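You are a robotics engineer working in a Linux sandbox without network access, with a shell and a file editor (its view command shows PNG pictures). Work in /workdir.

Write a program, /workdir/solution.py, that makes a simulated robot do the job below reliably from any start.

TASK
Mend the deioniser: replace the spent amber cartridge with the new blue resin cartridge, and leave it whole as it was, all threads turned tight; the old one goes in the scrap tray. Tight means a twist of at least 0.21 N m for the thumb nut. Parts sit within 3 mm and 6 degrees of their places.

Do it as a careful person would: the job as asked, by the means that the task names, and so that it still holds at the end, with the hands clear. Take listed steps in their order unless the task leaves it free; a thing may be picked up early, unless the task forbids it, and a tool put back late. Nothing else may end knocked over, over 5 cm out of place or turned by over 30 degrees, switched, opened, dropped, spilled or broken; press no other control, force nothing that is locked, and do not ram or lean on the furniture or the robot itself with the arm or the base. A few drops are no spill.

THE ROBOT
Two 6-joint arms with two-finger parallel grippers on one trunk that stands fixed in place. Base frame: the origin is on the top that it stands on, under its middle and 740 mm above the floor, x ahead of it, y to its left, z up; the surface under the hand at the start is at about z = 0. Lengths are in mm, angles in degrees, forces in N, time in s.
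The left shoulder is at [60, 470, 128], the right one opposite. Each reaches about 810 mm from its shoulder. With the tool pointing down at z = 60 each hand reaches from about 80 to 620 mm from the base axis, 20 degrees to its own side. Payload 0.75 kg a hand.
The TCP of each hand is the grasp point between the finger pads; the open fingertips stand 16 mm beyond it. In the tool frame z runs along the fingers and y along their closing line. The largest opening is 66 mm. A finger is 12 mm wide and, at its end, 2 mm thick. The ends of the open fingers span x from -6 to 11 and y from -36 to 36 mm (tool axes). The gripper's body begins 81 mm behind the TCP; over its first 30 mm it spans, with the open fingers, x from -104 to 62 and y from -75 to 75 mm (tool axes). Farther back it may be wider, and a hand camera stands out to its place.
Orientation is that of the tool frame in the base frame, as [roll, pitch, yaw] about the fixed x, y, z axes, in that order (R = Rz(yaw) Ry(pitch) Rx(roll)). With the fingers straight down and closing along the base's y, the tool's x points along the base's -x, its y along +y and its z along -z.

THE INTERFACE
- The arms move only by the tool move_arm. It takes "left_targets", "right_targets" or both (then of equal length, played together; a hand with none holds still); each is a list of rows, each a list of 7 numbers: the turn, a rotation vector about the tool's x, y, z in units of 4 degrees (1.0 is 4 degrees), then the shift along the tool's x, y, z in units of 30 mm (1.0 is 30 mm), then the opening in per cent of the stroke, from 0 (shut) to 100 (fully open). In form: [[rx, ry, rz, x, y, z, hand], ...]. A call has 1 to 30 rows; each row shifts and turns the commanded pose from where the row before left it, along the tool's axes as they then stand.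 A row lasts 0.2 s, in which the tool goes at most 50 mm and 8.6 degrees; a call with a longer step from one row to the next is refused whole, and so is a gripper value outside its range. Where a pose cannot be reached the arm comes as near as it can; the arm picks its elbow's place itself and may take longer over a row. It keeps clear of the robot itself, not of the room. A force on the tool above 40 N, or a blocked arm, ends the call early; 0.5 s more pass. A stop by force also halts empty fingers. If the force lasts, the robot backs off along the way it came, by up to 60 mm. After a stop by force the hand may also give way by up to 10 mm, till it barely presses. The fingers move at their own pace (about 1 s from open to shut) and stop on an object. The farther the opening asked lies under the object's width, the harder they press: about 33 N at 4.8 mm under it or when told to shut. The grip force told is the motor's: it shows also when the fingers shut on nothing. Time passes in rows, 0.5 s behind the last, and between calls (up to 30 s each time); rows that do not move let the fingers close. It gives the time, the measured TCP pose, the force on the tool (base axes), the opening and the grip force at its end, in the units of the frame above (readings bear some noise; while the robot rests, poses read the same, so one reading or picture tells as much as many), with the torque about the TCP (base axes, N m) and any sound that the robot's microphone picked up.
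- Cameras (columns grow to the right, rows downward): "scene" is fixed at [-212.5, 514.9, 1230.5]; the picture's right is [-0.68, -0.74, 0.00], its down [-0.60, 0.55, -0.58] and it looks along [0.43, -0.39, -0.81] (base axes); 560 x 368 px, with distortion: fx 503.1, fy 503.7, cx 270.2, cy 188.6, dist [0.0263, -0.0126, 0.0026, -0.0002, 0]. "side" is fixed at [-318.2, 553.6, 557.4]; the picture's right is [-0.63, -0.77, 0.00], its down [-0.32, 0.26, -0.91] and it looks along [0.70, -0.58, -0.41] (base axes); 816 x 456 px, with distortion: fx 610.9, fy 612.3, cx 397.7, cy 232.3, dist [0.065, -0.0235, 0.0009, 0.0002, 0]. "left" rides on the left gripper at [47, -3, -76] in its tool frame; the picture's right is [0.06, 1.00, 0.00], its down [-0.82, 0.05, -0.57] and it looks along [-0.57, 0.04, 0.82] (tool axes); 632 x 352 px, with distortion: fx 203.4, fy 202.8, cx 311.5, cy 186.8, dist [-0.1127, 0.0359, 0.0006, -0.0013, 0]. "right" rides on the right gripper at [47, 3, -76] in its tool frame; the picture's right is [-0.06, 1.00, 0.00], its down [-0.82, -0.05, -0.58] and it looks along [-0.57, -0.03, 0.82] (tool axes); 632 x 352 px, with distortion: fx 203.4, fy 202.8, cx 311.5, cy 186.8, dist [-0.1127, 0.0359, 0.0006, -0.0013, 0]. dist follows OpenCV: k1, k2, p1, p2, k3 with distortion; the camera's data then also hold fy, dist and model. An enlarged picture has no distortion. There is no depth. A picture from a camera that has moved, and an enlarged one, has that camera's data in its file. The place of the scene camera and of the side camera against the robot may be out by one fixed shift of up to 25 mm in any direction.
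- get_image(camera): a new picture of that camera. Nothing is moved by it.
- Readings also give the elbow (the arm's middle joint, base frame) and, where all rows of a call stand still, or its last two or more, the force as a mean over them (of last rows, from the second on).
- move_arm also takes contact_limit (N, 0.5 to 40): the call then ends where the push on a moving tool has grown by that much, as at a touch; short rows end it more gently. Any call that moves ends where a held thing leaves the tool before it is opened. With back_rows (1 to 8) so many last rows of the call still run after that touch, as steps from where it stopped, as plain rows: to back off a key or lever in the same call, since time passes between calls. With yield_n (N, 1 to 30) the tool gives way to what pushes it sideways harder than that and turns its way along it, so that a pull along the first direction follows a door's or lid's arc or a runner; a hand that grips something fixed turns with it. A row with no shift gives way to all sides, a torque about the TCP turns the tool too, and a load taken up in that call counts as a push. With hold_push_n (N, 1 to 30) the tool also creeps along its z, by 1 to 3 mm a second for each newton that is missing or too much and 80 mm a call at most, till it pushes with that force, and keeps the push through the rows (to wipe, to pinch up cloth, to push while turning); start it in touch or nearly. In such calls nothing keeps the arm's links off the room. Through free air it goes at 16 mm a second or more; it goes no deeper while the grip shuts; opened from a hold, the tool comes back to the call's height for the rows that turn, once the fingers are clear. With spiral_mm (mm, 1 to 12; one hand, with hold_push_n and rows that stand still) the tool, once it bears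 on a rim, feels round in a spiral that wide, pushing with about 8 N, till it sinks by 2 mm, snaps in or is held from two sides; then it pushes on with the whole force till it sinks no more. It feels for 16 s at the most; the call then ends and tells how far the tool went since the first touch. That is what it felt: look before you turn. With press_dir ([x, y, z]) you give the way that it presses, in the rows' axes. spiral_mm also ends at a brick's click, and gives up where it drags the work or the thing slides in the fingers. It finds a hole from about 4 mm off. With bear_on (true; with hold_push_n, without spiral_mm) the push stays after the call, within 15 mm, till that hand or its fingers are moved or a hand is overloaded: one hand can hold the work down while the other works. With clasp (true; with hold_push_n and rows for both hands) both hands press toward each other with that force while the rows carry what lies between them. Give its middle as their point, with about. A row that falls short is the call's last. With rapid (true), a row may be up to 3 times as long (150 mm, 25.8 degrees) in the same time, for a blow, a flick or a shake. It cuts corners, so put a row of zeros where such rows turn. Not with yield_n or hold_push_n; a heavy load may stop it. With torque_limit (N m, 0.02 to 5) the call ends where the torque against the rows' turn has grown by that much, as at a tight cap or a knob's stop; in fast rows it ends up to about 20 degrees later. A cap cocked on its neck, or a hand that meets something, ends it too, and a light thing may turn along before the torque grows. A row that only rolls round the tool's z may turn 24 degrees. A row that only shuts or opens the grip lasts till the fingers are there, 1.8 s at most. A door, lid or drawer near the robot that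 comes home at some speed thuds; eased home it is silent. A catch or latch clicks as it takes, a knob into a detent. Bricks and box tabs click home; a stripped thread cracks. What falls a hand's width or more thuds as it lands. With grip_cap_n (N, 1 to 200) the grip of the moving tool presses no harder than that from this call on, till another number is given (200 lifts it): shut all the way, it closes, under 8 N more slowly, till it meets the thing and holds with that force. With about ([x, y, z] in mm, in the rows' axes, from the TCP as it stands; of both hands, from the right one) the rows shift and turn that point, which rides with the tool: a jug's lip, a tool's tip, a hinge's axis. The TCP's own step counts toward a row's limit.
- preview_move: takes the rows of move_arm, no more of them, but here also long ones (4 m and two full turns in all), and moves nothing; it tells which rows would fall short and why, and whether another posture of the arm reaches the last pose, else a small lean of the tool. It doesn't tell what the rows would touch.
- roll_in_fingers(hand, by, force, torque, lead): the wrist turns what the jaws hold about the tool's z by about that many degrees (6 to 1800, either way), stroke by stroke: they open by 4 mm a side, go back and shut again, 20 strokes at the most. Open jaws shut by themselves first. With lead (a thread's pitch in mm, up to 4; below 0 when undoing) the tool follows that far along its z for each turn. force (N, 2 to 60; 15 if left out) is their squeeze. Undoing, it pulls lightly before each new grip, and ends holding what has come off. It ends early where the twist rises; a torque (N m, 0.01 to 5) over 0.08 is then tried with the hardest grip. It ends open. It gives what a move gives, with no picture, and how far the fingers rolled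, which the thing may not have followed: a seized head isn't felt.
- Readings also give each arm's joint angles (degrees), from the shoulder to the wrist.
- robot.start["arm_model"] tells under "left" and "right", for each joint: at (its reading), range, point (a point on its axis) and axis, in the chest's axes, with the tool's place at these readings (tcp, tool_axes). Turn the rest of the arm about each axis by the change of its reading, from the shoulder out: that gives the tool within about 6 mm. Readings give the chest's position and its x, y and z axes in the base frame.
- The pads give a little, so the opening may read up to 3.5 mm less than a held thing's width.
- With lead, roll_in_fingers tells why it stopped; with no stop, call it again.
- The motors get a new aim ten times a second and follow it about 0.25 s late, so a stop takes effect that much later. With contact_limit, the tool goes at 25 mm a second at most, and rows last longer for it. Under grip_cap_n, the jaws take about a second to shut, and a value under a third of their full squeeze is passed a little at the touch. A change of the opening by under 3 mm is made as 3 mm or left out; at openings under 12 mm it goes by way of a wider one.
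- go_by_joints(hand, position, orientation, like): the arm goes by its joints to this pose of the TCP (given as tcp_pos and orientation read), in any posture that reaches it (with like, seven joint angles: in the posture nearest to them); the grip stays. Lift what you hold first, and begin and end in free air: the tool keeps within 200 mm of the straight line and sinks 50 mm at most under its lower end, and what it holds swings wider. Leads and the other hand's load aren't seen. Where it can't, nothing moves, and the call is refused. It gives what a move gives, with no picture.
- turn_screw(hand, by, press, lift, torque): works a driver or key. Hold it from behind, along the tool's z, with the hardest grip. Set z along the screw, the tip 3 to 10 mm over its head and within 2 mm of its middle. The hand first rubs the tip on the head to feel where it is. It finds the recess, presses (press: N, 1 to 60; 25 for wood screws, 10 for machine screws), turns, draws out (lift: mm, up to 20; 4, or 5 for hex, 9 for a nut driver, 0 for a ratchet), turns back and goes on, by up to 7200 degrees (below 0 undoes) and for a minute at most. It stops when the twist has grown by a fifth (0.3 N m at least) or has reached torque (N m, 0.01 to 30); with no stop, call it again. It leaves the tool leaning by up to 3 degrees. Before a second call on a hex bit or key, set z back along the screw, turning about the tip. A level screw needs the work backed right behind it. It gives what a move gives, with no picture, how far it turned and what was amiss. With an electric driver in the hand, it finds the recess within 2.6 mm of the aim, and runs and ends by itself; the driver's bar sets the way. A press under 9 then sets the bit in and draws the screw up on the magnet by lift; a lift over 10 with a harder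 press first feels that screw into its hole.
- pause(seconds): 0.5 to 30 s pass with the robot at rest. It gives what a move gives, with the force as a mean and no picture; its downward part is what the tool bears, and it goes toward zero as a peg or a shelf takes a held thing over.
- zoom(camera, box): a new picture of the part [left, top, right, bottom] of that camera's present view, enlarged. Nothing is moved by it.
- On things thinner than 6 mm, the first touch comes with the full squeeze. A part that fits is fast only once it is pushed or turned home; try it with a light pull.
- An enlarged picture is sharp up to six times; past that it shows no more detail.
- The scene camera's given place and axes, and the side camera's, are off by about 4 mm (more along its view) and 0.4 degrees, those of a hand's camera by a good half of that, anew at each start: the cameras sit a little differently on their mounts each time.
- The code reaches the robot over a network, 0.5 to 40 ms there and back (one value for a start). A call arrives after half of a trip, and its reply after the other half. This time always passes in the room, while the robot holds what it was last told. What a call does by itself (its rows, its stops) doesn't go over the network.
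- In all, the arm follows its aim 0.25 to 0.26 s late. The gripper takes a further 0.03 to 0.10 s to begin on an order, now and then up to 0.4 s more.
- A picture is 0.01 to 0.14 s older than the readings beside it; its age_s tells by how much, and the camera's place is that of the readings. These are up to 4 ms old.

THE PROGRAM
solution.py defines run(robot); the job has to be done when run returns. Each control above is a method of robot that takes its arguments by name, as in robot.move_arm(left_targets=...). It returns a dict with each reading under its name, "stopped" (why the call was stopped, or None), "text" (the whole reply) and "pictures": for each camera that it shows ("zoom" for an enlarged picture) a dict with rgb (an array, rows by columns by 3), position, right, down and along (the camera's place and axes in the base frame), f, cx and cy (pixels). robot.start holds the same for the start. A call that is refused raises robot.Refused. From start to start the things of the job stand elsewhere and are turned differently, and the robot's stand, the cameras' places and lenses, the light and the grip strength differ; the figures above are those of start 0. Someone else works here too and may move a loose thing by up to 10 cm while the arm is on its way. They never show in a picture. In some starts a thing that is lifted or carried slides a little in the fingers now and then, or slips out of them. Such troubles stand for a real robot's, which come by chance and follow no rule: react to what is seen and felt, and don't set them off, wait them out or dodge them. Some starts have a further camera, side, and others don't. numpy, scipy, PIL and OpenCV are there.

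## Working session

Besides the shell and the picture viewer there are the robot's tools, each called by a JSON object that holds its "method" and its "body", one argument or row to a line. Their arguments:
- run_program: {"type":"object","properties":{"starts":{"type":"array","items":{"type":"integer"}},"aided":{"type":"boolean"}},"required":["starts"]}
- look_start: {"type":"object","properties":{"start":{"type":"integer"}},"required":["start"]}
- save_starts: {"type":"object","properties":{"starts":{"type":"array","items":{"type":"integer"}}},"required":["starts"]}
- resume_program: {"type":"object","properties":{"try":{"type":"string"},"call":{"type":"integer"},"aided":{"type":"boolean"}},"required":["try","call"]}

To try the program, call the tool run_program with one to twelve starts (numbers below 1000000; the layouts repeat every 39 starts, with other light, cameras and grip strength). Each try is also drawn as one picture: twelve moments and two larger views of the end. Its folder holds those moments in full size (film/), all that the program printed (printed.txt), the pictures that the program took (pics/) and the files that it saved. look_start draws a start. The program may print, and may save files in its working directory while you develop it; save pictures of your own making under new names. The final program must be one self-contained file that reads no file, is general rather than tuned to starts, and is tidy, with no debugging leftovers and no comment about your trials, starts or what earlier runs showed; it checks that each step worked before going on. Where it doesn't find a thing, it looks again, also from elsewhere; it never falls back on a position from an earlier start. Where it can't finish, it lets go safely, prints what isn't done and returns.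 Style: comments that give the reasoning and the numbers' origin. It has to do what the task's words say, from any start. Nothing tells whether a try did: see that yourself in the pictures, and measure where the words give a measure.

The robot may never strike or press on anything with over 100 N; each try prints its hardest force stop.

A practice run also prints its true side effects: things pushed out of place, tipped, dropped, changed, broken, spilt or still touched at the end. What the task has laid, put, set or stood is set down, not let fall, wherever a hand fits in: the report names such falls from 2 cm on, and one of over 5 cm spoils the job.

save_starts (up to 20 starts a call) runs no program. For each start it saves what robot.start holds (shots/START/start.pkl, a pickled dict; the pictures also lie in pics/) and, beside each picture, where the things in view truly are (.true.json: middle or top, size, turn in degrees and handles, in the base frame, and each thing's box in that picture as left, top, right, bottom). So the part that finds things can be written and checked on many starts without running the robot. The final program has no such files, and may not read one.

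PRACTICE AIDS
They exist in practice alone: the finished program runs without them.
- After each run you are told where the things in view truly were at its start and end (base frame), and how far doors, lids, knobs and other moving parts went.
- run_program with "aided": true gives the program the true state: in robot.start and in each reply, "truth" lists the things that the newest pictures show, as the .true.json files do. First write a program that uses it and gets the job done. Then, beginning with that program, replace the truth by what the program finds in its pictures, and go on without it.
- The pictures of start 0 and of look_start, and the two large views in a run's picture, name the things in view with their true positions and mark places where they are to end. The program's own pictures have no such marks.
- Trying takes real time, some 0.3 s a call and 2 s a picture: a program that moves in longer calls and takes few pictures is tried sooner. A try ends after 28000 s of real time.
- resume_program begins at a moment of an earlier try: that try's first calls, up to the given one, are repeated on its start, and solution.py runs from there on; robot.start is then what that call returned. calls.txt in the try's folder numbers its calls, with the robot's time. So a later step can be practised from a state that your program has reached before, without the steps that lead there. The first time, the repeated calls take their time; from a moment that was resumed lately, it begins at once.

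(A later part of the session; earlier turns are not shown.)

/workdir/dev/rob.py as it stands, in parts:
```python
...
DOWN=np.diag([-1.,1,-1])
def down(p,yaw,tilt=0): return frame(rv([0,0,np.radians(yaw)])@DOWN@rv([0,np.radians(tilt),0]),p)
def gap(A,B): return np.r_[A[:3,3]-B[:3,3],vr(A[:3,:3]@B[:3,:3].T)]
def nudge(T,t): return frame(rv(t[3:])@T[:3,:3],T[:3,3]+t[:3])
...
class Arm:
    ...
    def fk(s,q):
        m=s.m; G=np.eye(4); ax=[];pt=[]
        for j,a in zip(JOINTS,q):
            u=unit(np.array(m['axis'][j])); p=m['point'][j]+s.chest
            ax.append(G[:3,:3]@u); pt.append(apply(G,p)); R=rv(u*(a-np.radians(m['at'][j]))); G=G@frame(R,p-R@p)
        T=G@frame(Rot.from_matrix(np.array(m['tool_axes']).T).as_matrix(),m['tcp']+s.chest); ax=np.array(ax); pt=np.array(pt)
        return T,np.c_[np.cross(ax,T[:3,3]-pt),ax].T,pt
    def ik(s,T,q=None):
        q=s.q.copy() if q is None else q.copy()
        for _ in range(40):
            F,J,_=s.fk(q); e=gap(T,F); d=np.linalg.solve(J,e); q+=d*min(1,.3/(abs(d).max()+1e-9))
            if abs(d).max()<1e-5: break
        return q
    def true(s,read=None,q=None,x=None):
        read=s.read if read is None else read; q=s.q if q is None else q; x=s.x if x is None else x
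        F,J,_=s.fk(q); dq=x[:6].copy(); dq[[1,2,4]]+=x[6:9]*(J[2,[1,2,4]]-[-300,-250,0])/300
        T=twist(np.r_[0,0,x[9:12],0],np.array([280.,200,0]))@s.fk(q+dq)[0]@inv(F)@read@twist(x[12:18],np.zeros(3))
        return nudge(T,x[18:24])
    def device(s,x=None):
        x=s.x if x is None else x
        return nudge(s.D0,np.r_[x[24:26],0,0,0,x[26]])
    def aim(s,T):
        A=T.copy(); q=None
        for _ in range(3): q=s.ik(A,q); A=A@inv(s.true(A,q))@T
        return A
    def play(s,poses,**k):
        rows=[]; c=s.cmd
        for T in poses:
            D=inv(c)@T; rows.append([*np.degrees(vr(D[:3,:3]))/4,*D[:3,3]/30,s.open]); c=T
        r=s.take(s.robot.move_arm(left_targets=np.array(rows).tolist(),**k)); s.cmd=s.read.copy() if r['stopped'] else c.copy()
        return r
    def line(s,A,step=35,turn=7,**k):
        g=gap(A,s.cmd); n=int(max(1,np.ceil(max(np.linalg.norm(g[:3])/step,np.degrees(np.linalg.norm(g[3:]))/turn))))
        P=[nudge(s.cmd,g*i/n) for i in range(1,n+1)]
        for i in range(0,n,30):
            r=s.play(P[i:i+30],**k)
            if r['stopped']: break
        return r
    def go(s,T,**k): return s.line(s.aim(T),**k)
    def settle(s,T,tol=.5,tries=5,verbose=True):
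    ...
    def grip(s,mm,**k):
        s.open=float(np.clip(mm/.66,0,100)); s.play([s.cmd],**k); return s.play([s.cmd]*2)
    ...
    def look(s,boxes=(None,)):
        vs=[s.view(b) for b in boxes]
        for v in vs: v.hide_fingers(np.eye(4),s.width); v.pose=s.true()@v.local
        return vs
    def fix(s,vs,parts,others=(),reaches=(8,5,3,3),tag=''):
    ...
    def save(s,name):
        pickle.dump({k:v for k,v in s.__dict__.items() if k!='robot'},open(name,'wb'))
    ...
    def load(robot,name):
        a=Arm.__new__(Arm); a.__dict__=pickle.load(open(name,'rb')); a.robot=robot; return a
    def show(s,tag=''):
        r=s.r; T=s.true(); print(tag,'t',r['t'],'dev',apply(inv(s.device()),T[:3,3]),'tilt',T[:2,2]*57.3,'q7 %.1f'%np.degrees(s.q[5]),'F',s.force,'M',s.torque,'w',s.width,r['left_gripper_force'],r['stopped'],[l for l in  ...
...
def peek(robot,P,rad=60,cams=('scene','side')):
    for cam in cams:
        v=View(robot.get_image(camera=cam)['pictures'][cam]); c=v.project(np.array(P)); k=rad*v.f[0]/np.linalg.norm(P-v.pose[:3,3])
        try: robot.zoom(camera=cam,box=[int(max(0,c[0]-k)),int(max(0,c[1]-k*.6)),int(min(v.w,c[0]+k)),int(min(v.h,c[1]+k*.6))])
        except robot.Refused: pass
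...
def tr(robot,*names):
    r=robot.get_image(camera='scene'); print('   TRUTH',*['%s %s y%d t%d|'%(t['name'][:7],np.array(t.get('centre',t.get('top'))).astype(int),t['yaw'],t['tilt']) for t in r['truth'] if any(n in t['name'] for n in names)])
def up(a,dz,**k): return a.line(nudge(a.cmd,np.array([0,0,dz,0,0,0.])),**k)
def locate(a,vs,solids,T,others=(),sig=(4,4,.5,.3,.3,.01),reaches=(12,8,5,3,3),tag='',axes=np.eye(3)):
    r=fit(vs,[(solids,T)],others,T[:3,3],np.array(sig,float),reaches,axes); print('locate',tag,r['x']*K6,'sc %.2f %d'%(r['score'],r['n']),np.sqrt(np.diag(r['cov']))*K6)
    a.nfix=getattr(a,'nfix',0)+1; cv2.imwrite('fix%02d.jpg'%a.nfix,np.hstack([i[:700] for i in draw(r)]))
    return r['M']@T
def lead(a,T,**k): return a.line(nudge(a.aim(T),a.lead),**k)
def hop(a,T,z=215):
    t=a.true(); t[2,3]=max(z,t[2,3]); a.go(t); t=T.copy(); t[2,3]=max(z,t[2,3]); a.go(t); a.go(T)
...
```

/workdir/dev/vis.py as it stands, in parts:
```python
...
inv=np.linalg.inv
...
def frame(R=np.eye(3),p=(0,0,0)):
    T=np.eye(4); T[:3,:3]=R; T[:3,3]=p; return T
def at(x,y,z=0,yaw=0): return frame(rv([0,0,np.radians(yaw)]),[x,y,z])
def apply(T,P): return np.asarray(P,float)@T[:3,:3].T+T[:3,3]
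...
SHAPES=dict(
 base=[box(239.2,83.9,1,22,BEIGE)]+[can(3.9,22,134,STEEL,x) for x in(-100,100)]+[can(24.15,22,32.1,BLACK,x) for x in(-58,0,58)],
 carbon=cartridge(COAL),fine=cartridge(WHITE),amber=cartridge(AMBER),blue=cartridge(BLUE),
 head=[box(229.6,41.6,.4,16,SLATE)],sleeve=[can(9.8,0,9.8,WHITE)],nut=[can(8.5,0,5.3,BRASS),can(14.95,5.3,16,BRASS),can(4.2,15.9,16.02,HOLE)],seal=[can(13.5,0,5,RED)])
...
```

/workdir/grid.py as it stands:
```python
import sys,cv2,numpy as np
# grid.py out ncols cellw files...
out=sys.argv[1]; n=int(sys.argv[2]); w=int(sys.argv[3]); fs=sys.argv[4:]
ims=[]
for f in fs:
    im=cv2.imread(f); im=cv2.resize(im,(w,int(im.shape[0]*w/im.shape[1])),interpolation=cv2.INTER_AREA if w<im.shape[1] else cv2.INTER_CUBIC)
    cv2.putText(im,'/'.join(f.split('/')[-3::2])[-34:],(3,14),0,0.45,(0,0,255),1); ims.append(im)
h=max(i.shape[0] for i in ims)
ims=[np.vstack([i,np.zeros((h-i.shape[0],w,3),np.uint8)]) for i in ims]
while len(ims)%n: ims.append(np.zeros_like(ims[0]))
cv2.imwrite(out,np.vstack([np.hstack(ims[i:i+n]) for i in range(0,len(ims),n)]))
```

View /workdir/v/g.png

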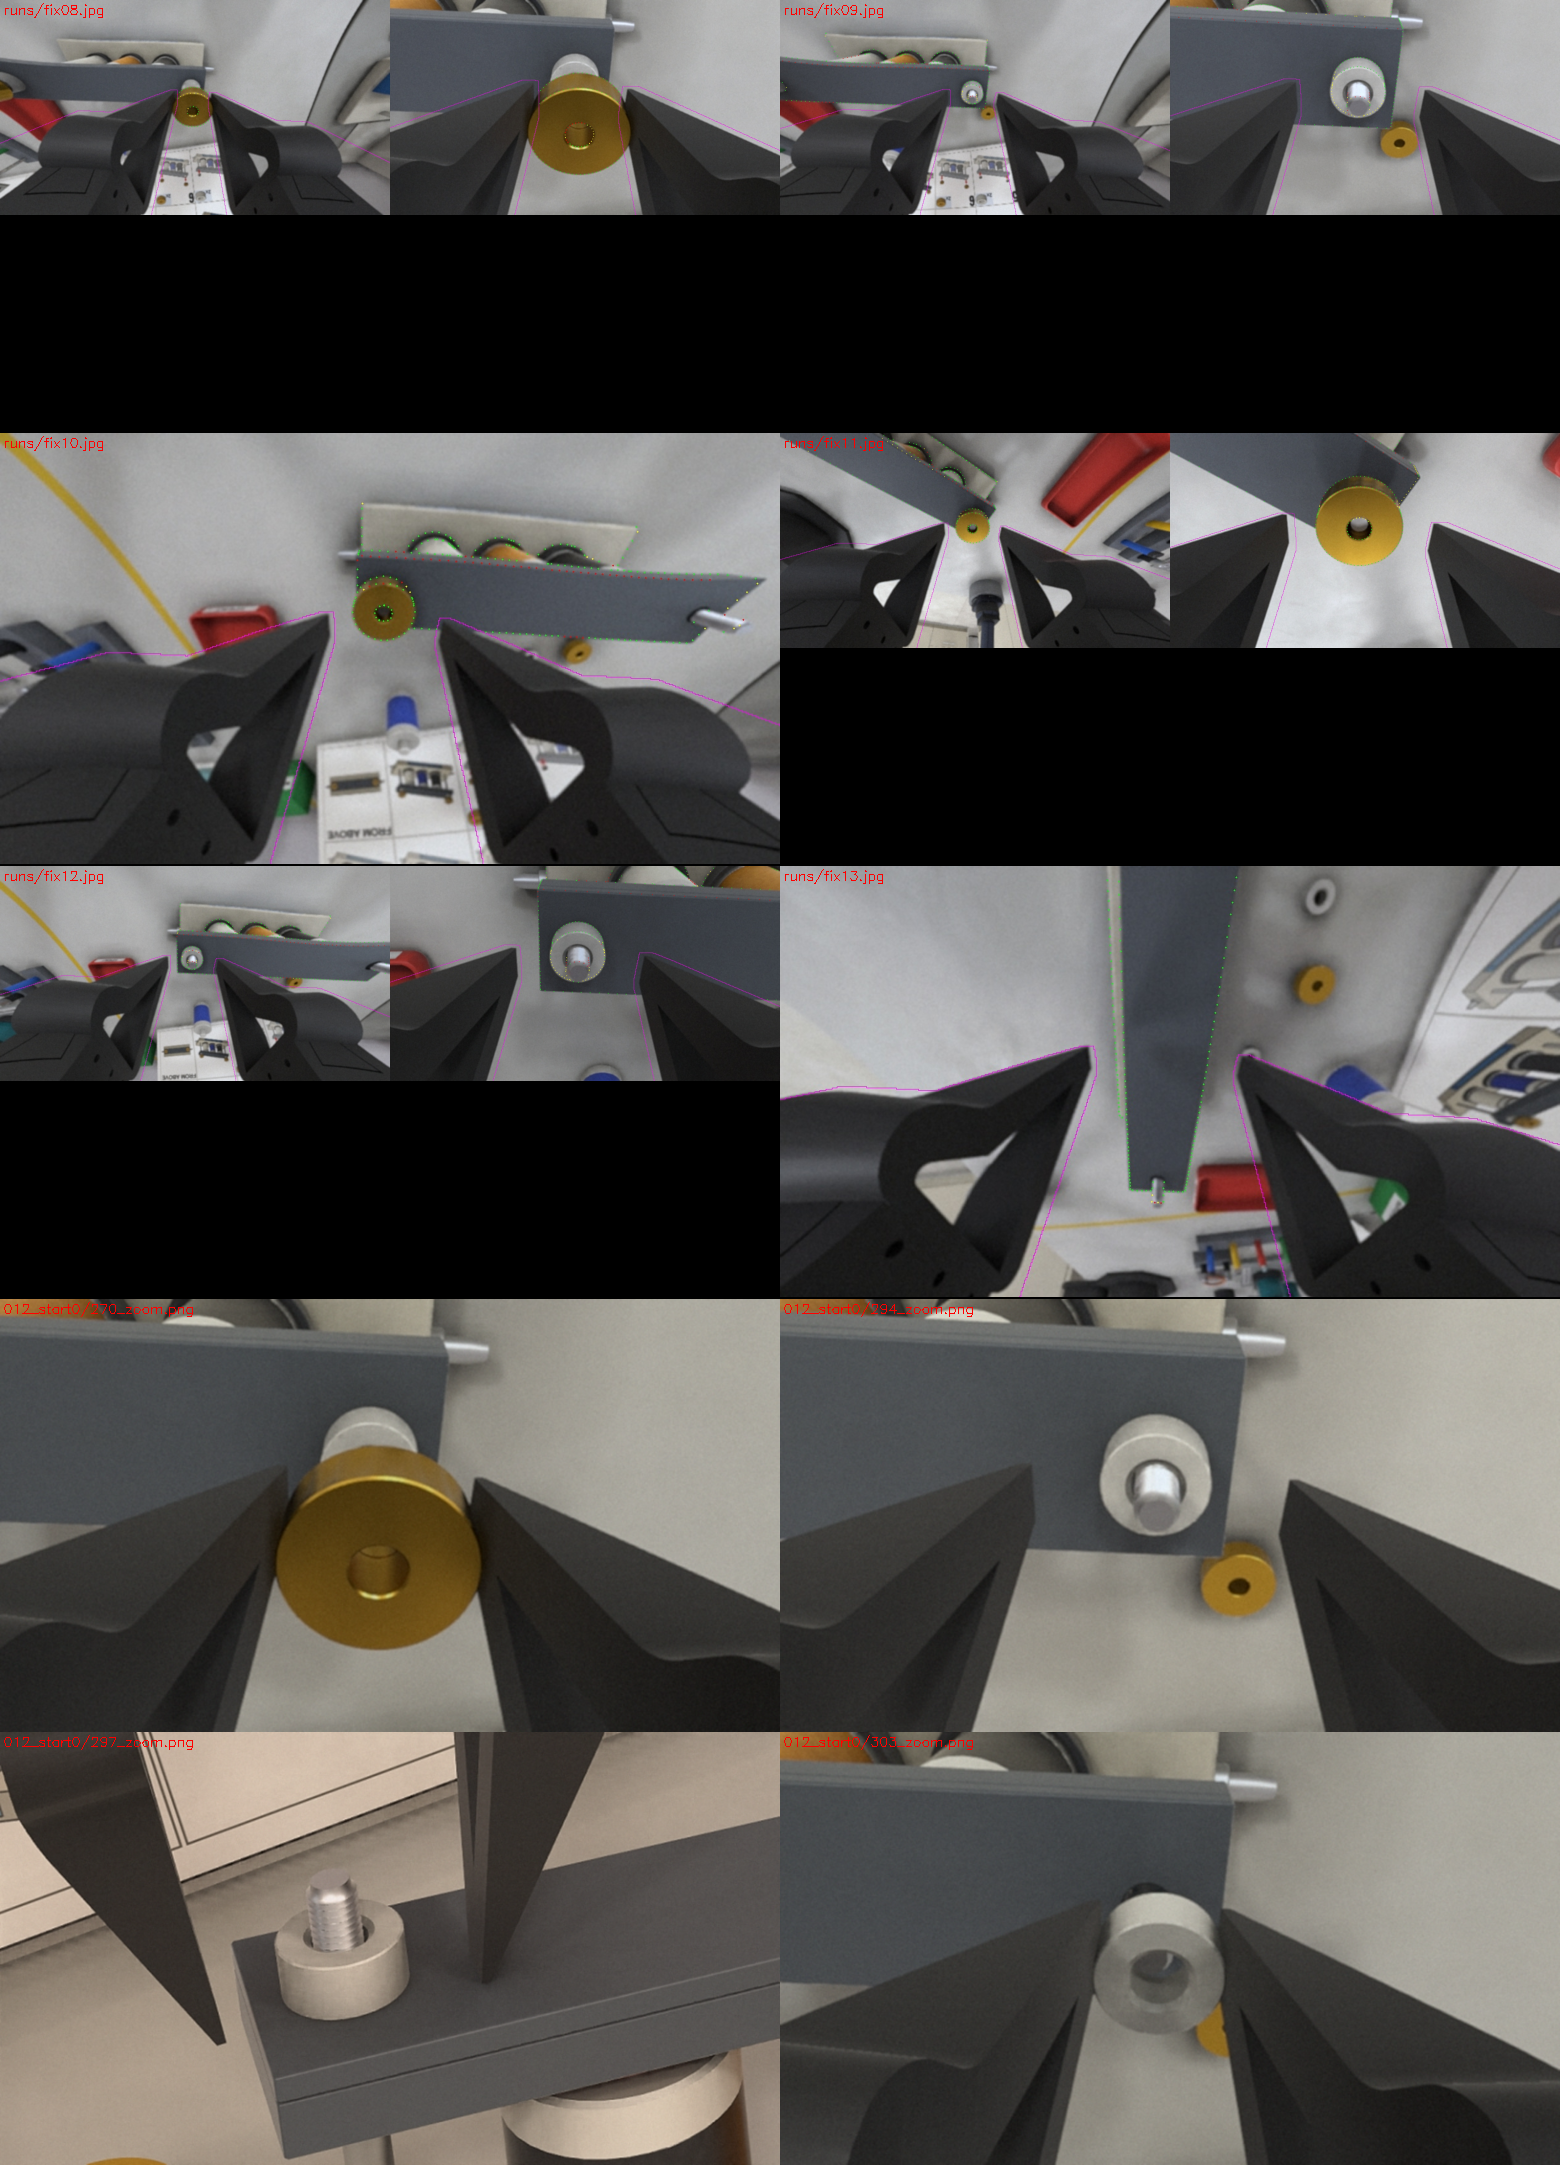

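```bash
cd /workdir; tail -1 runs/012_start0/calls.txt; cat > solution.py <<'E'
import sys; sys.path.insert(0,'/workdir/dev')
from rob import *
Z=[200,100,430,230]
def run(robot):
    a=Arm.load(robot,'/workdir/runs/012_start0/arm.pkl'); yaw=-15; S=SHAPES
    parts=device(np.eye(4))[:5]; dv=lambda x,y,z: apply(a.device(),[x,y,z])
    dy=np.degrees(np.arctan2(a.device()[1,0],a.device()[0,0])); print(dy)
    a.grip(56); a.settle(down(dv(0,0,140),dy),verbose=False); lead(a,down(dv(0,0,115),dy)); a.show('at head'); a.grip(0,grip_cap_n=200); a.show('head')
    for i in range(4):
        up(a,10); a.show('up'); tr(robot,'head','base','amber','seal'); 
    peek(robot,dv(0,0,100),rad=130,cams=('side',)); up(a,15); a.play([a.cmd]*2); a.show('up'); a.look([None])
    peek(robot,dv(0,0,100),rad=130,cams=('side',))
    hop(a,down([165,235,30],dy),z=190); a.settle(down([165,235,26],dy),tries=1,verbose=False); lead(a,down([165,235,10],dy),step=1,contact_limit=5); a.show('touch'); tr(robot,'head')
    a.grip(56); up(a,50); a.look([None]); tr(robot,'head','seal')
    parts=parts[:4]+[(S['seal'],at(x,0,92)) for x in(-58,0,58)]
    hop(a,down(dv(0,0,150),yaw),z=200); a.play([a.cmd]*2); a.fix(a.look([None,[180,40,450,190]]),parts)
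    a.grip(44); a.settle(down(dv(0,0,135),yaw),verbose=False); a.fix(a.look([None,[200,80,430,210]]),parts)
    peek(robot,dv(0,0,90),rad=60,cams=('side',))
    a.save('arm.pkl'); print('SAVED',a.r['t'])
E
```

```text
420 448.0 s get_image
```

{"method": "resume_program", "body": {
  "try": "012_start0",
  "call": 420,
  "aided": true
}}

```text
start 0: the program ran to its end; ended at 487 s after 53 calls; force stops 0; side effects: none; picture: runs/013_start0/film.png
truly, at the start (base frame, mm): deioniser base middle [277.0, 216.0, 67.0], turned -105.0 degrees; carbon cartridge middle [292.0, 272.0, 64.0], turned -105.0 degrees; blue resin cartridge middle [445.0, 102.0, 42.0], turned -34.0 degrees; fine filter cartridge middle [262.0, 160.0, 64.0], turned -105.0 degrees; deioniser head middle [277.0, 216.0, 105.0], turned -105.0 degrees; pressure sleeve middle [302.0, 313.0, 118.0], turned -105.0 degrees; pressure sleeve middle [252.0, 119.0, 118.0], turned -105.0 degrees; thumb nut middle [302.0, 313.0, 131.0], turned -105.0 degrees; thumb nut middle [252.0, 119.0, 131.0], turned -105.0 degrees; spent amber cartridge middle [277.0, 216.0, 64.0], turned -105.0 degrees; spent tray top [336.0, -62.0, 4.0], turned -101.0 degrees; sealing ring middle [265.0, -430.0, 16.0], turned -90.0 degrees; sonde body middle [390.0, -430.0, 38.0], turned -90.0 degrees; seal rest middle [265.0, -430.0, 7.0], turned -90.0 degrees; battery middle [298.0, -305.0, 30.0], turned -90.0 degrees; battery middle [252.0, -305.0, 30.0], turned -90.0 degrees
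truly, at the end (base frame, mm): deioniser base middle [277.0, 216.0, 67.0], turned -105.0 degrees; carbon cartridge middle [291.0, 272.0, 64.0], turned -104.0 degrees; cartridge seal middle [291.0, 272.0, 95.0], turned -104.0 degrees; blue resin cartridge middle [445.0, 102.0, 42.0], turned -34.0 degrees; cartridge seal middle [277.0, 216.0, 95.0], turned -105.0 degrees; fine filter cartridge middle [262.0, 160.0, 64.0], turned -104.0 degrees; cartridge seal middle [261.0, 160.0, 95.0], turned -105.0 degrees; deioniser head middle [165.0, 233.0, 8.0], turned -105.0 degrees; pressure sleeve middle [400.0, 268.0, 5.0], turned -105.0 degrees; pressure sleeve middle [346.0, 147.0, 5.0], turned -104.0 degrees; thumb nut middle [402.0, 326.0, 8.0], turned -149.0 degrees; thumb nut middle [401.0, 207.0, 8.0], turned 113.0 degrees; spent amber cartridge middle [277.0, 216.0, 64.0], turned -105.0 degrees; spent tray top [336.0, -62.0, 4.0], turned -101.0 degrees; scrap tray middle [336.0, -62.0, 12.0], turned -101.0 degrees; sealing ring middle [265.0, -430.0, 16.0], turned -90.0 degrees
-104.32335483661386
at head t 457.9 dev [  1.53  -0.47 115.32] tilt [-0.1  -0.12] q7 -56.3 F [ 0.6 -0.2  2.3] M [ 0.03  0.03 -0.02] w 54.8 0.0 None []
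head t 460.5 dev [  1.41  -0.41 113.82] tilt [-0.12 -0.22] q7 -56.3 F [ 0.86 -0.72  5.04] M [0.05 0.12 0.08] w 41.6 32.9 None []
up t 461.2 dev [  1.32  -0.51 116.54] tilt [-0.23  0.13] q7 -56.2 F [ 4.8 -3.2 -6.7] M [-0.16 -0.13  0.23] w 41.6 32.9 None []
   TRUTH deionis [277 216  67] y-105 t0| deionis [276 217 107] y-105 t0| spent a [277 216  64] y-105 t0| sealing [ 265 -430   16] y-90 t0| seal re [ 265 -430    7] y-90 t0|
up t 461.9 dev [  1.27  -0.53 123.09] tilt [-0.63  0.55] q7 -56.2 F [ 5.7 -4.7 -7.6] M [-0.2  -0.15 -0.02] w 41.6 32.7 None []
   TRUTH deionis [277 216  67] y-105 t0| deionis [276 216 114] y-105 t1| spent a [277 216  64] y-105 t0| sealing [ 265 -430   16] y-90 t0| seal re [ 265 -430    7] y-90 t0|
up t 462.6 dev [  0.85  -0.73 133.49] tilt [-0.54  0.44] q7 -56.2 F [ 5.  -5.  -7.8] M [-0.15 -0.13  0.15] w 41.6 33.1 None []
   TRUTH deionis [277 216  67] y-105 t0| deionis [276 217 124] y-105 t1| spent a [277 216  64] y-105 t0| sealing [ 265 -430   16] y-90 t0| seal re [ 265 -430    7] y-90 t0|
up t 463.4 dev [  1.08  -0.7  143.9 ] tilt [-0.61  0.57] q7 -56.2 F [ 3.8 -5.3 -7.2] M [-0.15 -0.13  0.05] w 41.6 33.2 None []
   TRUTH deionis [277 216  67] y-105 t0| cartrid [261 160  95] y-105 t0| deionis [276 217 135] y-105 t1| spent a [277 216  64] y-105 t0| sealing [ 265 -430   16] y-90 t0| seal re [ 265 -430    7] y-90 t0|
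up t 465.1 dev [ -1.07  -4.24 158.46] tilt [-1.23  1.28] q7 -56.1 F [ 0.5  -0.04 -5.11] M [-0.06 -0.02  0.05] w 41.6 32.9 None []
touch t 472.8 dev [  12.89 -111.5    18.56] tilt [-0.27 -0.08] q7 -40.2 F [-0.9  0.8 -0.7] M [-0.12 -0.13  0.04] w 41.6 33.3 stopped in row 10 (left hand): the force on the tool changed by as much as was asked; the commanded pose now lies on the row's line, as far along as the tool got ["stopped in row 10 (left hand): the force on the tool changed by as much as was asked; the commanded pose now lies on the row's line, as far along as the tool got"]
   TRUTH deionis [165 233  10] y-105 t0|
   TRUTH cartrid [291 272  95] y-104 t0| cartrid [277 216  95] y-105 t0| cartrid [261 160  95] y-105 t0| deionis [165 233   8] y-105 t0| sealing [ 265 -430   16] y-90 t0|
fix  [-0.13  0.34 -0.1  -0.01 -0.06 -0.01] sc 0.75 1130 [0.16 0.15 0.2  0.09 0.1  0.06]
fix  [-0.12  0.04  0.1  -0.04 -0.05 -0.01] sc 0.67 1006 [0.12 0.1  0.16 0.08 0.08 0.06]
SAVED 487.0
```

```bash
cd /workdir; d=$(ls -d runs/* | tail -1); echo $d; cut -c1-190 $d/printed.txt | grep -v '^e ' | head -8; ls $d/pics | tail -32 | grep png | tr '\n' ' '; python3 grid.py v/g.png 2 700 $(ls $d/pics/*zoom.png | tail -5) $(ls $d/pics/*left.png | tail -4 | head -3)
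```

```text
runs/013_start0
-104.32335483661386
at head t 457.9 dev [  1.53  -0.47 115.32] tilt [-0.1  -0.12] q7 -56.3 F [ 0.6 -0.2  2.3] M [ 0.03  0.03 -0.02] w 54.8 0.0 None []
head t 460.5 dev [  1.41  -0.41 113.82] tilt [-0.12 -0.22] q7 -56.3 F [ 0.86 -0.72  5.04] M [0.05 0.12 0.08] w 41.6 32.9 None []
up t 461.2 dev [  1.32  -0.51 116.54] tilt [-0.23  0.13] q7 -56.2 F [ 4.8 -3.2 -6.7] M [-0.16 -0.13  0.23] w 41.6 32.9 None []
   TRUTH deionis [277 216  67] y-105 t0| deionis [276 217 107] y-105 t0| spent a [277 216  64] y-105 t0| sealing [ 265 -430   16] y-90 t0| seal re [ 265 -430    7] y-90 t0|
up t 461.9 dev [  1.27  -0.53 123.09] tilt [-0.63  0.55] q7 -56.2 F [ 5.7 -4.7 -7.6] M [-0.2  -0.15 -0.02] w 41.6 32.7 None []
   TRUTH deionis [277 216  67] y-105 t0| deionis [276 216 114] y-105 t1| spent a [277 216  64] y-105 t0| sealing [ 265 -430   16] y-90 t0| seal re [ 265 -430    7] y-90 t0|
up t 462.6 dev [  0.85  -0.73 133.49] tilt [-0.54  0.44] q7 -56.2 F [ 5.  -5.  -7.8] M [-0.15 -0.13  0.15] w 41.6 33.1 None []
485_scene.png 487_scene.png 488_side.png 489_zoom.png 492_left.png 493_side.png 494_zoom.png 501_scene.png 505_left.png 506_scene.png 511_left.png 512_zoom.png 518_left.png 519_zoom.png 520_side.png 521_zoom.png 
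```

View /workdir/v/g.png

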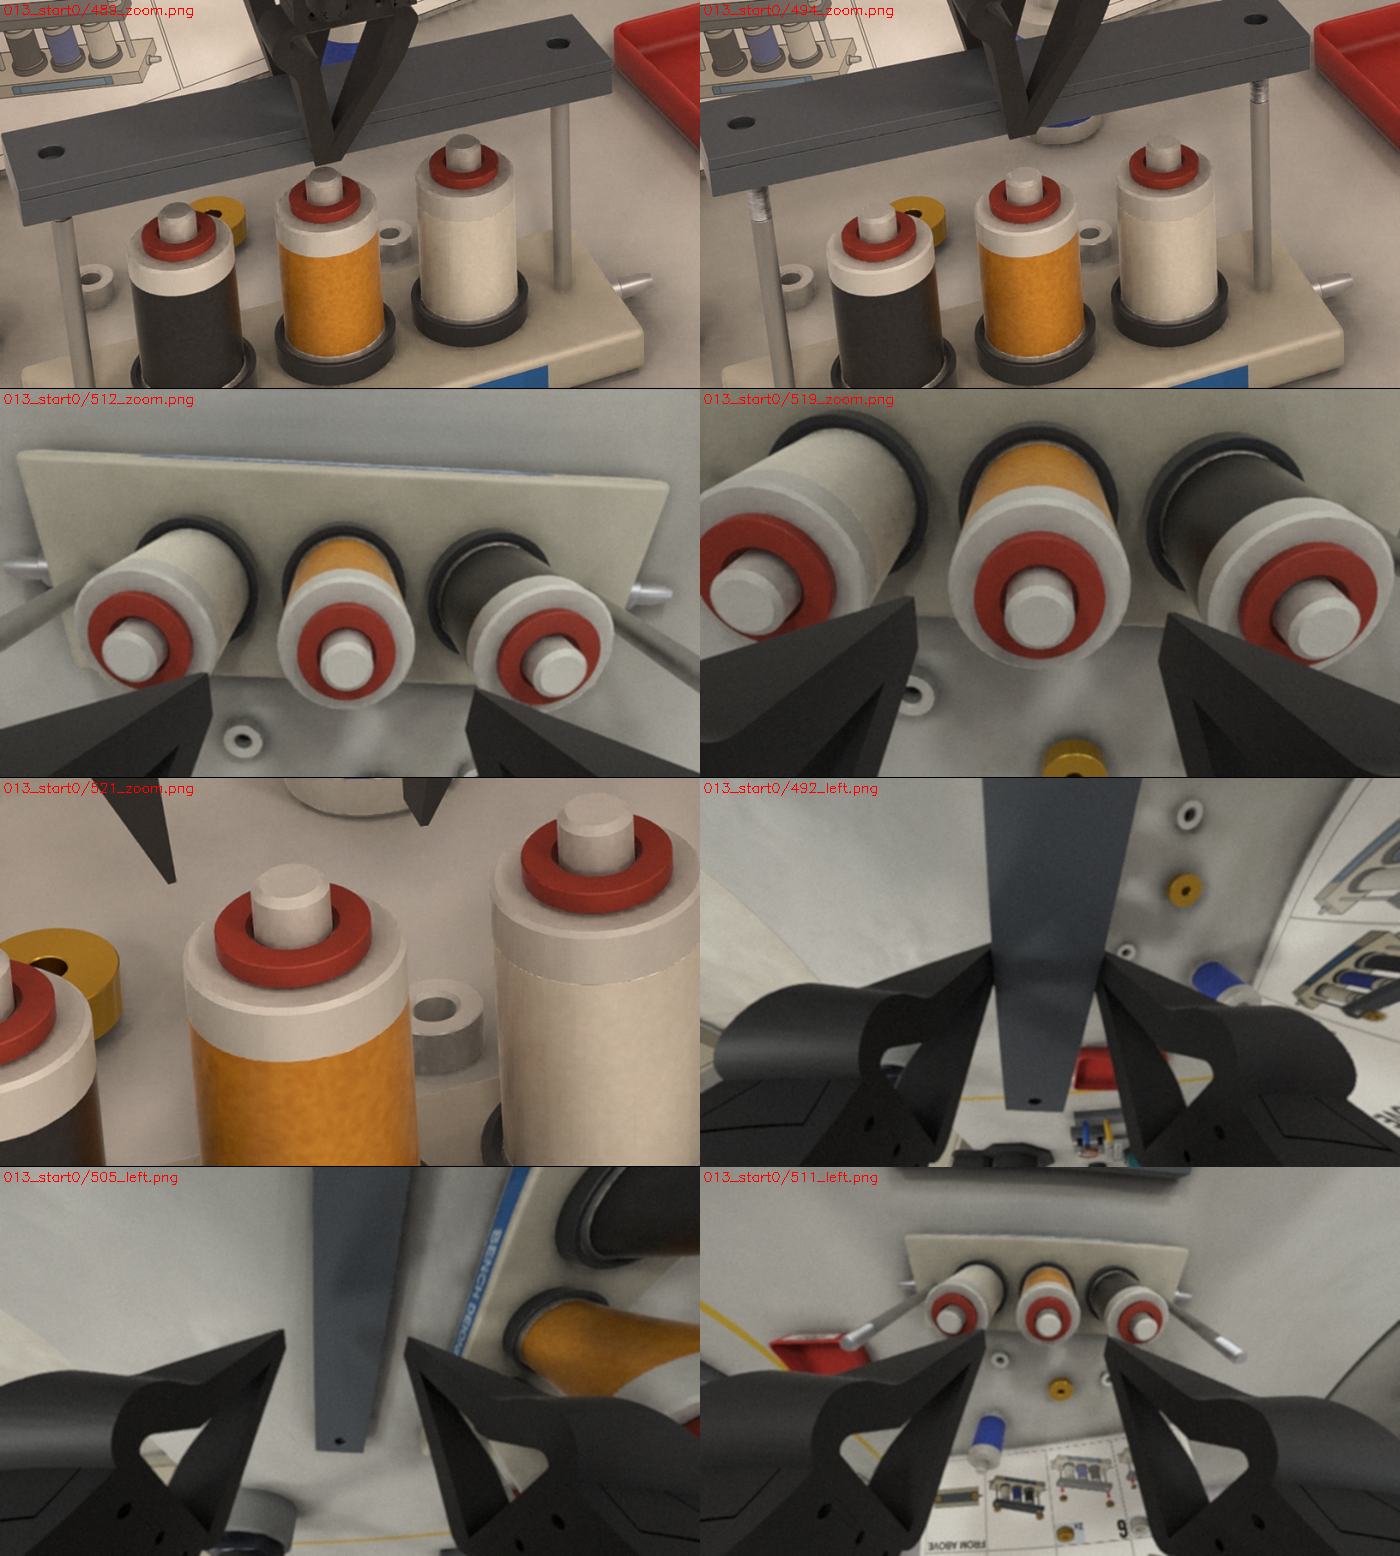

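```bash
cd /workdir; tail -1 runs/013_start0/calls.txt; cat > solution.py <<'E'
import sys; sys.path.insert(0,'/workdir/dev')
from rob import *
Z=[200,100,430,230]
def run(robot):
    a=Arm.load(robot,'/workdir/runs/013_start0/arm.pkl'); yaw=-15; S=SHAPES
    parts=device(np.eye(4))[:4]+[(S['seal'],at(x,0,92)) for x in(-58,0,58)]; dv=lambda x,y,z: apply(a.device(),[x,y,z])
    dy=np.degrees(np.arctan2(a.device()[1,0],a.device()[0,0]))
    a.grip(35); lead(a,down(dv(0,0,116),yaw)); a.show('above')
    for z in(113,111,109,107,105,103): lead(a,down(dv(0,0,z),yaw)); a.show('z%d'%z)
    peek(robot,dv(0,0,95),rad=40,cams=('side',))
    a.line(nudge(a.aim(down(dv(0,0,110),yaw)),np.array([0,0,2,0,0,0.]))); a.show('relaxed')
    a.grip(0,grip_cap_n=5); a.show('seal'); peek(robot,dv(0,0,95),rad=40,cams=('side',)); a.look([Z])
    up(a,30); a.show('lifted'); tr(robot,'cartridge seal','amber'); vs=a.look([Z])
    N=locate(a,vs,S['seal'],a.true()@at(0,0,17)@frame(DOWN),sig=(3,2,3,3,3,.01),tag='held seal'); H=inv(a.true())@N; print(H[:3,3])
    B=at(443,105); hop(a,down([443,105,125],30),z=190); a.play([a.cmd]*2); B=locate(a,a.look([None,[200,60,430,190]]),S['blue'],B,tag='blue')
    a.settle(down([*B[:2,3],112],30)@at(-H[0,3],-H[1,3])); B=locate(a,a.look([[200,60,430,190]]),S['blue'],B,tag='blue')
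    for z in(100,94,88,86,84): lead(a,down([*B[:2,3],z],30)@at(-H[0,3],-H[1,3])); print(a.true()[:3,3]-B[:3,3],a.force)
    a.grip(36); up(a,30); tr(robot,'cartridge seal','blue'); a.look([Z])
    a.grip(60); hop(a,down(dv(0,0,150),dy),z=190); del parts[5]; a.settle(down(dv(0,0,135),dy),verbose=False); a.fix(a.look([None]),parts)
    lead(a,down(dv(0,0,88),dy)); a.show('at amber'); a.grip(0,grip_cap_n=25); a.show('amber')
    for i in range(3): up(a,8); a.show('up'); tr(robot,'amber','base')
    up(a,100); a.look([None])
    hop(a,down([325,-15,120],-60),z=200); a.show('tray'); a.look([None]); 
    a.go(down([325,-15,72],-60)); a.show('low');  a.go(down([325,-15,60],-60),step=2); a.show('low'); tr(robot,'amber'); a.grip(60); up(a,70); tr(robot,'amber','tray')
    hop(a,down([*B[:2,3],120],30),z=190); a.settle(down([*B[:2,3],115],30),verbose=False); B=locate(a,a.look([None]),S['blue'],B,tag='blue')
    lead(a,down([*B[:2,3],66],30)); a.grip(0,grip_cap_n=25); a.show('blue'); up(a,130); a.play([a.cmd]*2)
    vs=a.look([None,[200,100,430,290]]); N=locate(a,vs,S['blue'],a.true()@at(0,0,66)@frame(DOWN),sig=(3,2,3,3,3,.01),tag='held blue'); H=inv(a.true())@N; print(H)
    hop(a,down(dv(0,0,190),dy),z=190); a.play([a.cmd]*2); a.look([None]); 
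    a.H=H; a.save('arm.pkl'); print('SAVED',a.r['t'])
E
```

```text
473 487.2 s zoom
```

{"method": "resume_program", "body": {
  "try": "013_start0",
  "call": 473,
  "aided": true
}}

```text
start 0: the program crashed; ended at 547 s after 75 calls; force stops 0; side effects: none; picture: runs/014_start0/film.png
truly, at the start (base frame, mm): deioniser base middle [277.0, 216.0, 67.0], turned -105.0 degrees; carbon cartridge middle [292.0, 272.0, 64.0], turned -105.0 degrees; blue resin cartridge middle [445.0, 102.0, 42.0], turned -34.0 degrees; fine filter cartridge middle [262.0, 160.0, 64.0], turned -105.0 degrees; deioniser head middle [277.0, 216.0, 105.0], turned -105.0 degrees; pressure sleeve middle [302.0, 313.0, 118.0], turned -105.0 degrees; pressure sleeve middle [252.0, 119.0, 118.0], turned -105.0 degrees; thumb nut middle [302.0, 313.0, 131.0], turned -105.0 degrees; thumb nut middle [252.0, 119.0, 131.0], turned -105.0 degrees; spent amber cartridge middle [277.0, 216.0, 64.0], turned -105.0 degrees; spent tray top [336.0, -62.0, 4.0], turned -101.0 degrees; sealing ring middle [265.0, -430.0, 16.0], turned -90.0 degrees; sonde body middle [390.0, -430.0, 38.0], turned -90.0 degrees; seal rest middle [265.0, -430.0, 7.0], turned -90.0 degrees; battery middle [298.0, -305.0, 30.0], turned -90.0 degrees; battery middle [252.0, -305.0, 30.0], turned -90.0 degrees
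truly, at the end (base frame, mm): deioniser base middle [277.0, 216.0, 67.0], turned -105.0 degrees; carbon cartridge middle [291.0, 272.0, 64.0], turned -104.0 degrees; cartridge seal middle [291.0, 272.0, 95.0], turned -104.0 degrees; blue resin cartridge middle [445.0, 101.0, 42.0], turned -35.0 degrees; cartridge seal middle [447.0, 101.0, 81.0], turned -67.0 degrees; fine filter cartridge middle [262.0, 160.0, 64.0], turned -104.0 degrees; cartridge seal middle [261.0, 160.0, 95.0], turned -105.0 degrees; deioniser head middle [165.0, 233.0, 8.0], turned -105.0 degrees; pressure sleeve middle [400.0, 268.0, 5.0], turned -105.0 degrees; pressure sleeve middle [346.0, 147.0, 5.0], turned -104.0 degrees; thumb nut middle [402.0, 326.0, 8.0], turned -149.0 degrees; thumb nut middle [401.0, 207.0, 8.0], turned 113.0 degrees; spent amber cartridge middle [323.0, 53.0, 20.0], turned 170.0 degrees; spent tray top [336.0, -62.0, 4.0], turned -101.0 degrees; scrap tray middle [336.0, -62.0, 12.0], turned -101.0 degrees; turbidity probe middle [315.0, -235.0, 37.0], turned -90.0 degrees
35 t0| cartrid [447 101  81] y-67 t33| cartrid [261 160  95] y-105 t0|
fix  [-0.55  0.31 -0.16  0.04  0.03  0.01] sc 0.77 320 [0.24 0.26 0.38 0.18 0.16 0.11]
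at amber t 530.6 dev [ 0.68 -0.51 89.01] tilt [-0.   -0.18] q7 -56.5 F [-0.1 -0.1  2.6] M [0.05 0.04 0.09] w 60.0 0.1 None []
amber t 532.9 dev [ 0.3  -0.2  87.91] tilt [ 0.11 -0.11] q7 -56.5 F [ 1.26 -0.6   5.22] M [ 0.07  0.18 -0.01] w 39.0 21.9 None []
up t 533.6 dev [ 0.57 -0.12 89.83] tilt [-0.05  0.04] q7 -56.5 F [ 2.3 -1.7 -3.8] M [-0.28 -0.23 -0.07] w 39.0 22.3 None []
   TRUTH deionis [277 216  67] y-105 t0| spent a [276 217  66] y-105 t1|
up t 534.3 dev [-0.6  -1.04 96.05] tilt [-0.18  0.29] q7 -56.5 F [ 2.1 -1.9 -2.9] M [-0.19 -0.15 -0.03] w 39.0 22.5 None []
   TRUTH deionis [277 216  67] y-105 t0| spent a [275 218  72] y-105 t1|
up t 535.0 dev [ -2.91  -5.57 101.13] tilt [-1.16  1.2 ] q7 -56.4 F [ 0.1  0.5 -4.4] M [ 0.02 -0.09 -0.01] w 39.0 21.9 None []
   TRUTH deionis [277 216  67] y-105 t0| spent a [271 221  77] y-105 t1|
tray t 540.2 dev [200.28 100.28 104.16] tilt [-0.92  1.95] q7 -3.5 F [  6.2 -11.1  -0.9] M [ 0.03 -0.04  0.  ] w 39.0 22.9 None []
low t 541.1 dev [202.48 102.23  89.66] tilt [ 0.6  -0.98] q7 -3.5 F [ 0.1 -0.9 17.8] M [ 0.21  0.27 -0.05] w 39.0 22.3 None []
low t 542.8 dev [205.11 104.86  89.38] tilt [ 1.2  -2.02] q7 -3.5 F [ 0.   1.4 25.3] M [0.29 0.12 0.  ] w 39.0 22.5 None []
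   TRUTH spent a [326  -8  66] y-63 t1|
Traceback (most recent call last):
  File "solution.py", line 24, in run
    a.go(down([325,-15,72],-60)); a.show('low');  a.go(down([325,-15,60],-60),step=2); a.show('low'); tr(robot,'amber'); a.grip(60); up(a,70); tr(robot,'amber','tray')
                                                                                                                                               ~~^^^^^^^^^^^^^^^^^^^^^^
  File "/workdir/dev/rob.py", line 118, in tr
    r=robot.get_image(camera='scene'); print('   TRUTH',*['%s %s y%d t%d|'%(t['name'][:7],np.array(t.get('centre',t.get('top'))).astype(int),t['yaw'],t['tilt']) for t in r['truth'] if any(n in t['name'] for n in names)])
                                                                                                                                                      ~^^^^^^^^
KeyError: 'tilt'
```

```bash
cd /workdir; d=$(ls -d runs/* | tail -1); echo $d; cut -c1-190 $d/printed.txt | grep -v '^e ' | head -28; python3 grid.py v/g.png 3 520 $(ls $d/pics/*zoom.png | tail -8) $(ls $d/pics/*left.png | tail -4)
```

```text
runs/014_start0
above t 489.8 dev [  0.65  -0.06 117.06] tilt [-0.07  0.08] q7 32.8 F [0.3 0.3 1.4] M [ 0.02  0.05 -0.05] w 35.6 0.0 None []
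z113 t 490.5 dev [  0.75  -0.45 113.26] tilt [-0.07  0.07] q7 32.9 F [1.8 0.2 2.1] M [ 0.02  0.1  -0.04] w 35.6 0.1 None []
z111 t 491.2 dev [  0.27  -1.3  110.95] tilt [-0.07  0.07] q7 32.9 F [0.4 0.3 2.1] M [ 0.06  0.06 -0.05] w 35.6 0.1 None []
z109 t 491.9 dev [  0.41  -0.95 110.44] tilt [0.03 0.04] q7 32.9 F [ 0.1 -0.6  6.7] M [ 0.11  0.06 -0.02] w 35.6 0.1 None []
z107 t 492.7 dev [  0.52  -0.62 110.44] tilt [ 0.09 -0.08] q7 32.9 F [-1.3  1.8 12.3] M [0.36 0.11 0.  ] w 35.6 0.6 None []
z105 t 493.4 dev [  0.5   -0.53 110.43] tilt [ 0.19 -0.11] q7 32.9 F [-0.9  0.7 14.3] M [0.34 0.15 0.02] w 35.6 1.0 None []
z103 t 494.1 dev [  0.55  -0.3  110.41] tilt [ 0.42 -0.39] q7 32.9 F [-2.5  2.1 18.5] M [0.49 0.15 0.04] w 35.8 1.4 None []
relaxed t 494.9 dev [ -0.54  -2.53 110.46] tilt [-0.2   0.32] q7 32.9 F [-2.8  3.7 -1. ] M [-0.03  0.01  0.01] w 35.6 0.1 None []
seal t 497.1 dev [ -0.49  -1.98 110.58] tilt [-0.33  0.57] q7 32.9 F [-3.    3.56  0.  ] M [-0.08 -0.01 -0.01] w 26.8 4.2 None []
lifted t 497.9 dev [ -0.56  -2.03 133.28] tilt [-0.83  1.26] q7 32.9 F [ 0.5 -0.2 -2.8] M [-0.05  0.02 -0.02] w 26.8 4.7 None []
   TRUTH cartrid [291 272  95] y-104 t0| cartrid [278 217 118] y-106 t1| cartrid [261 160  95] y-105 t0| spent a [277 216  64] y-105 t0|
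locate held seal [ 2.39 -0.32  1.21  0.33  0.77 -0.  ] sc 0.72 54 [0.52 0.17 0.88 1.9  1.97 0.01]
[-2.37  0.33 15.74]
locate blue [ 1.31  0.04  0.02  0.01 -0.16  0.  ] sc 0.59 219 [0.18 0.22 0.46 0.21 0.18 0.01]
  settle [ 0.8   0.72  5.24 -0.21 -0.49 -0.11]
  settle [ 0.   -1.68  4.64 -0.58 -0.23 -0.01]
  settle [ 0.5  -0.48  0.84  0.05 -0.12 -0.01]
  settle [ 0.    0.12 -3.86  0.13  0.15  0.18]
  settle [ 1.1  -1.18  0.54 -0.09 -0.08  0.19]
locate blue [-0.05 -0.07  0.06 -0.03 -0.05 -0.  ] sc 0.60 158 [0.18 0.22 0.48 0.21 0.18 0.01]
[ -1.21  -1.95 104.93] [ 1.5 -0.2  1.5]
[ -1.2   -2.29 100.12] [ 2.9 -1.7  7.4]
[-0.5 -2.8 97.2] [0.9 0.  7.2]
[-0.97 -2.52 94.6 ] [ 0.8 -0.1  6.2]
[-1.07 -2.62 91.02] [0.5 0.9 5.4]
   TRUTH cartrid [291 272  95] y-104 t0| blue re [445 101  42] y-35 t0| cartrid [447 101  81] y-67 t33| cartrid [261 160  95] y-105 t0|
fix  [-0.55  0.31 -0.16  0.04  0.03  0.01] sc 0.77 320 [0.24 0.26 0.38 0.18 0.16 0.11]
at amber t 530.6 dev [ 0.68 -0.51 89.01] tilt [-0.   -0.18] q7 -56.5 F [-0.1 -0.1  2.6] M [0.05 0.04 0.09] w 60.0 0.1 None []
```

View /workdir/v/g.png

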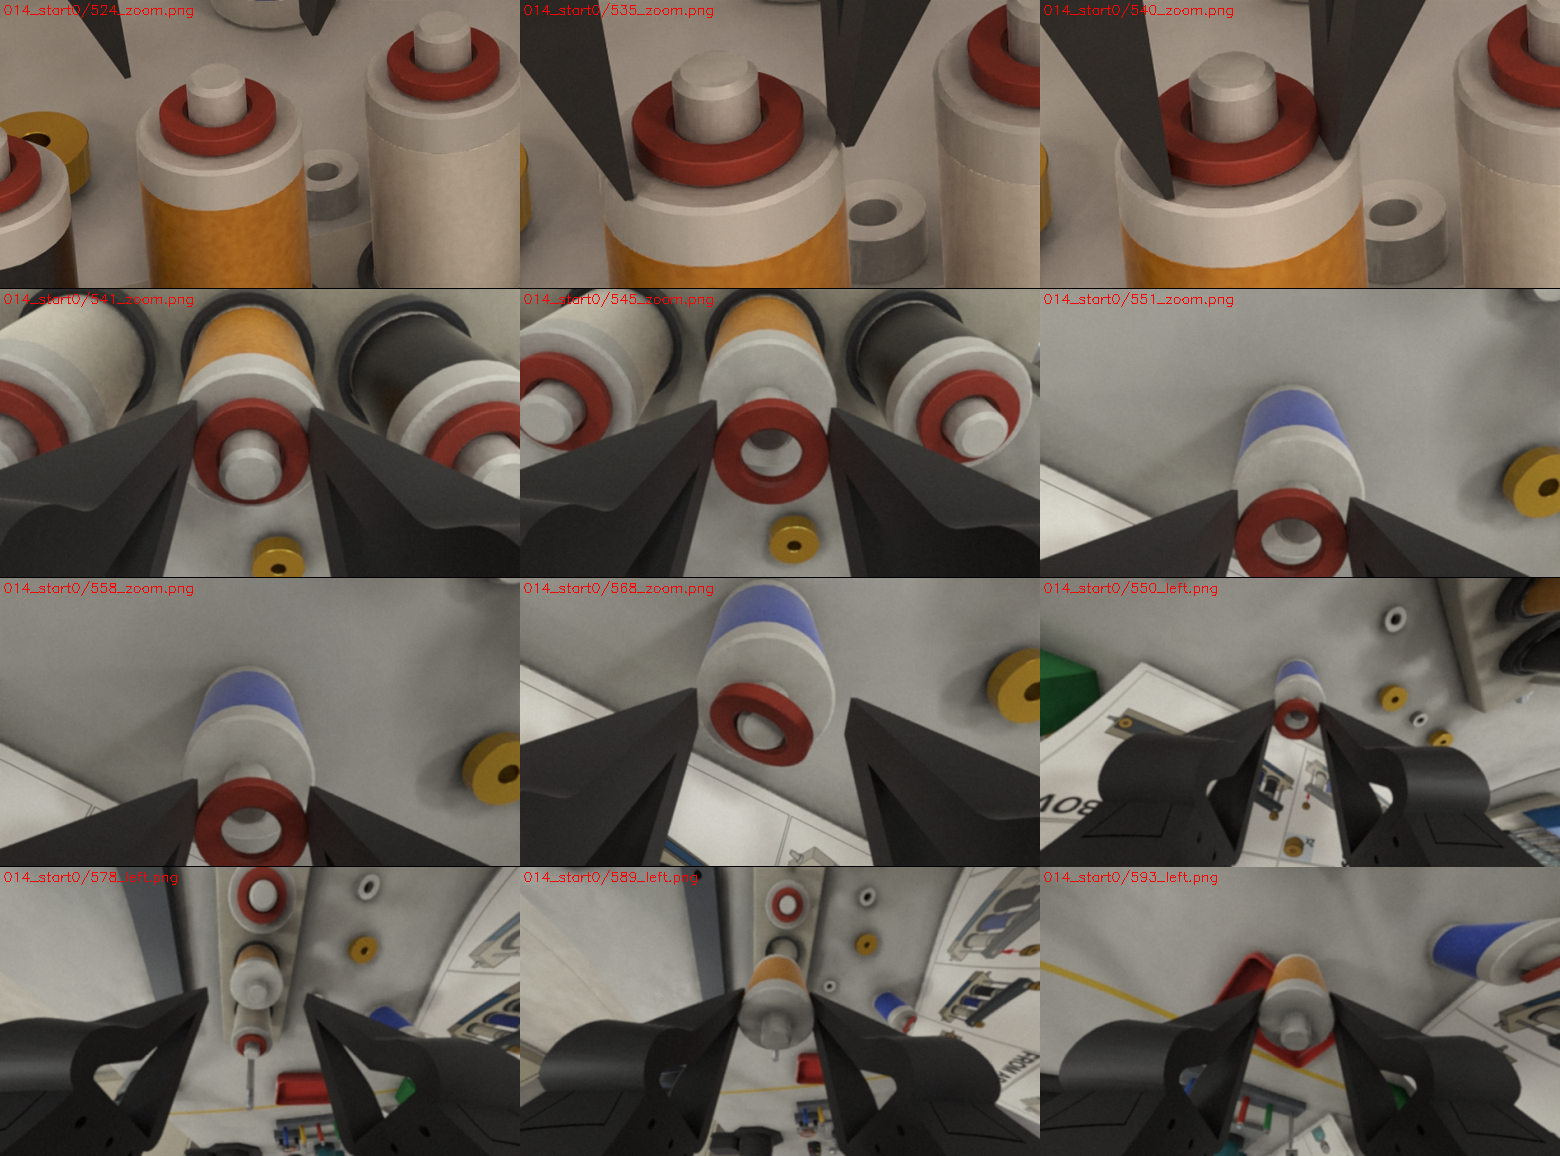

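```bash
cd /workdir; cat > solution.py <<'E'
import sys; sys.path.insert(0,'/workdir/dev')
from rob import *
def run(robot):
    a=Arm(robot); log=[]; rng=np.random.default_rng(1)
    def qread():
        q=a.q.copy(); W=np.r_[np.ones(3)/.03,np.ones(3)*57.3/.03]
        F,J,_=a.fk(q); return q+np.linalg.lstsq(np.r_[J*W[:,None],np.eye(6)*57.3/.06],np.r_[gap(a.read,F)*W,np.zeros(6)],rcond=None)[0]
    def move(qs,tag):
        a.play([a.fk(q)[0] for q in qs]); log.append((tag,len(qs),np.degrees(qs[-1]),np.degrees(qread()),a.r['t'],a.force,a.torque))
    for k,p in enumerate([(200,300,220),(330,60,200)]):
        a.line(down(p,0)); q0=a.ik(a.cmd)
        for d in list(np.arange(0,2.5,.1))+list(np.arange(2.5,-.5,-.1)):
            move([q0+np.radians(d)*np.array([1,1,-1,1,1,1])],'step%d'%k)
        c=q0.copy()
        for n in(1,3,8):
            for i in range(14):
                t=q0+np.radians(rng.uniform(1.2,2.2,6))*np.sign(q0-c+1e-9*rng.normal(size=6))*np.where(np.arange(6)<3,.8,1)
                move([c+(t-c)*(j+1)/n for j in range(n)],'move%d'%k); c=t
                if i%4==0: move([t]*3,'rest%d'%k)
    pickle.dump(log,open('log.pkl','wb'))
E
```

```text
(no output)
```

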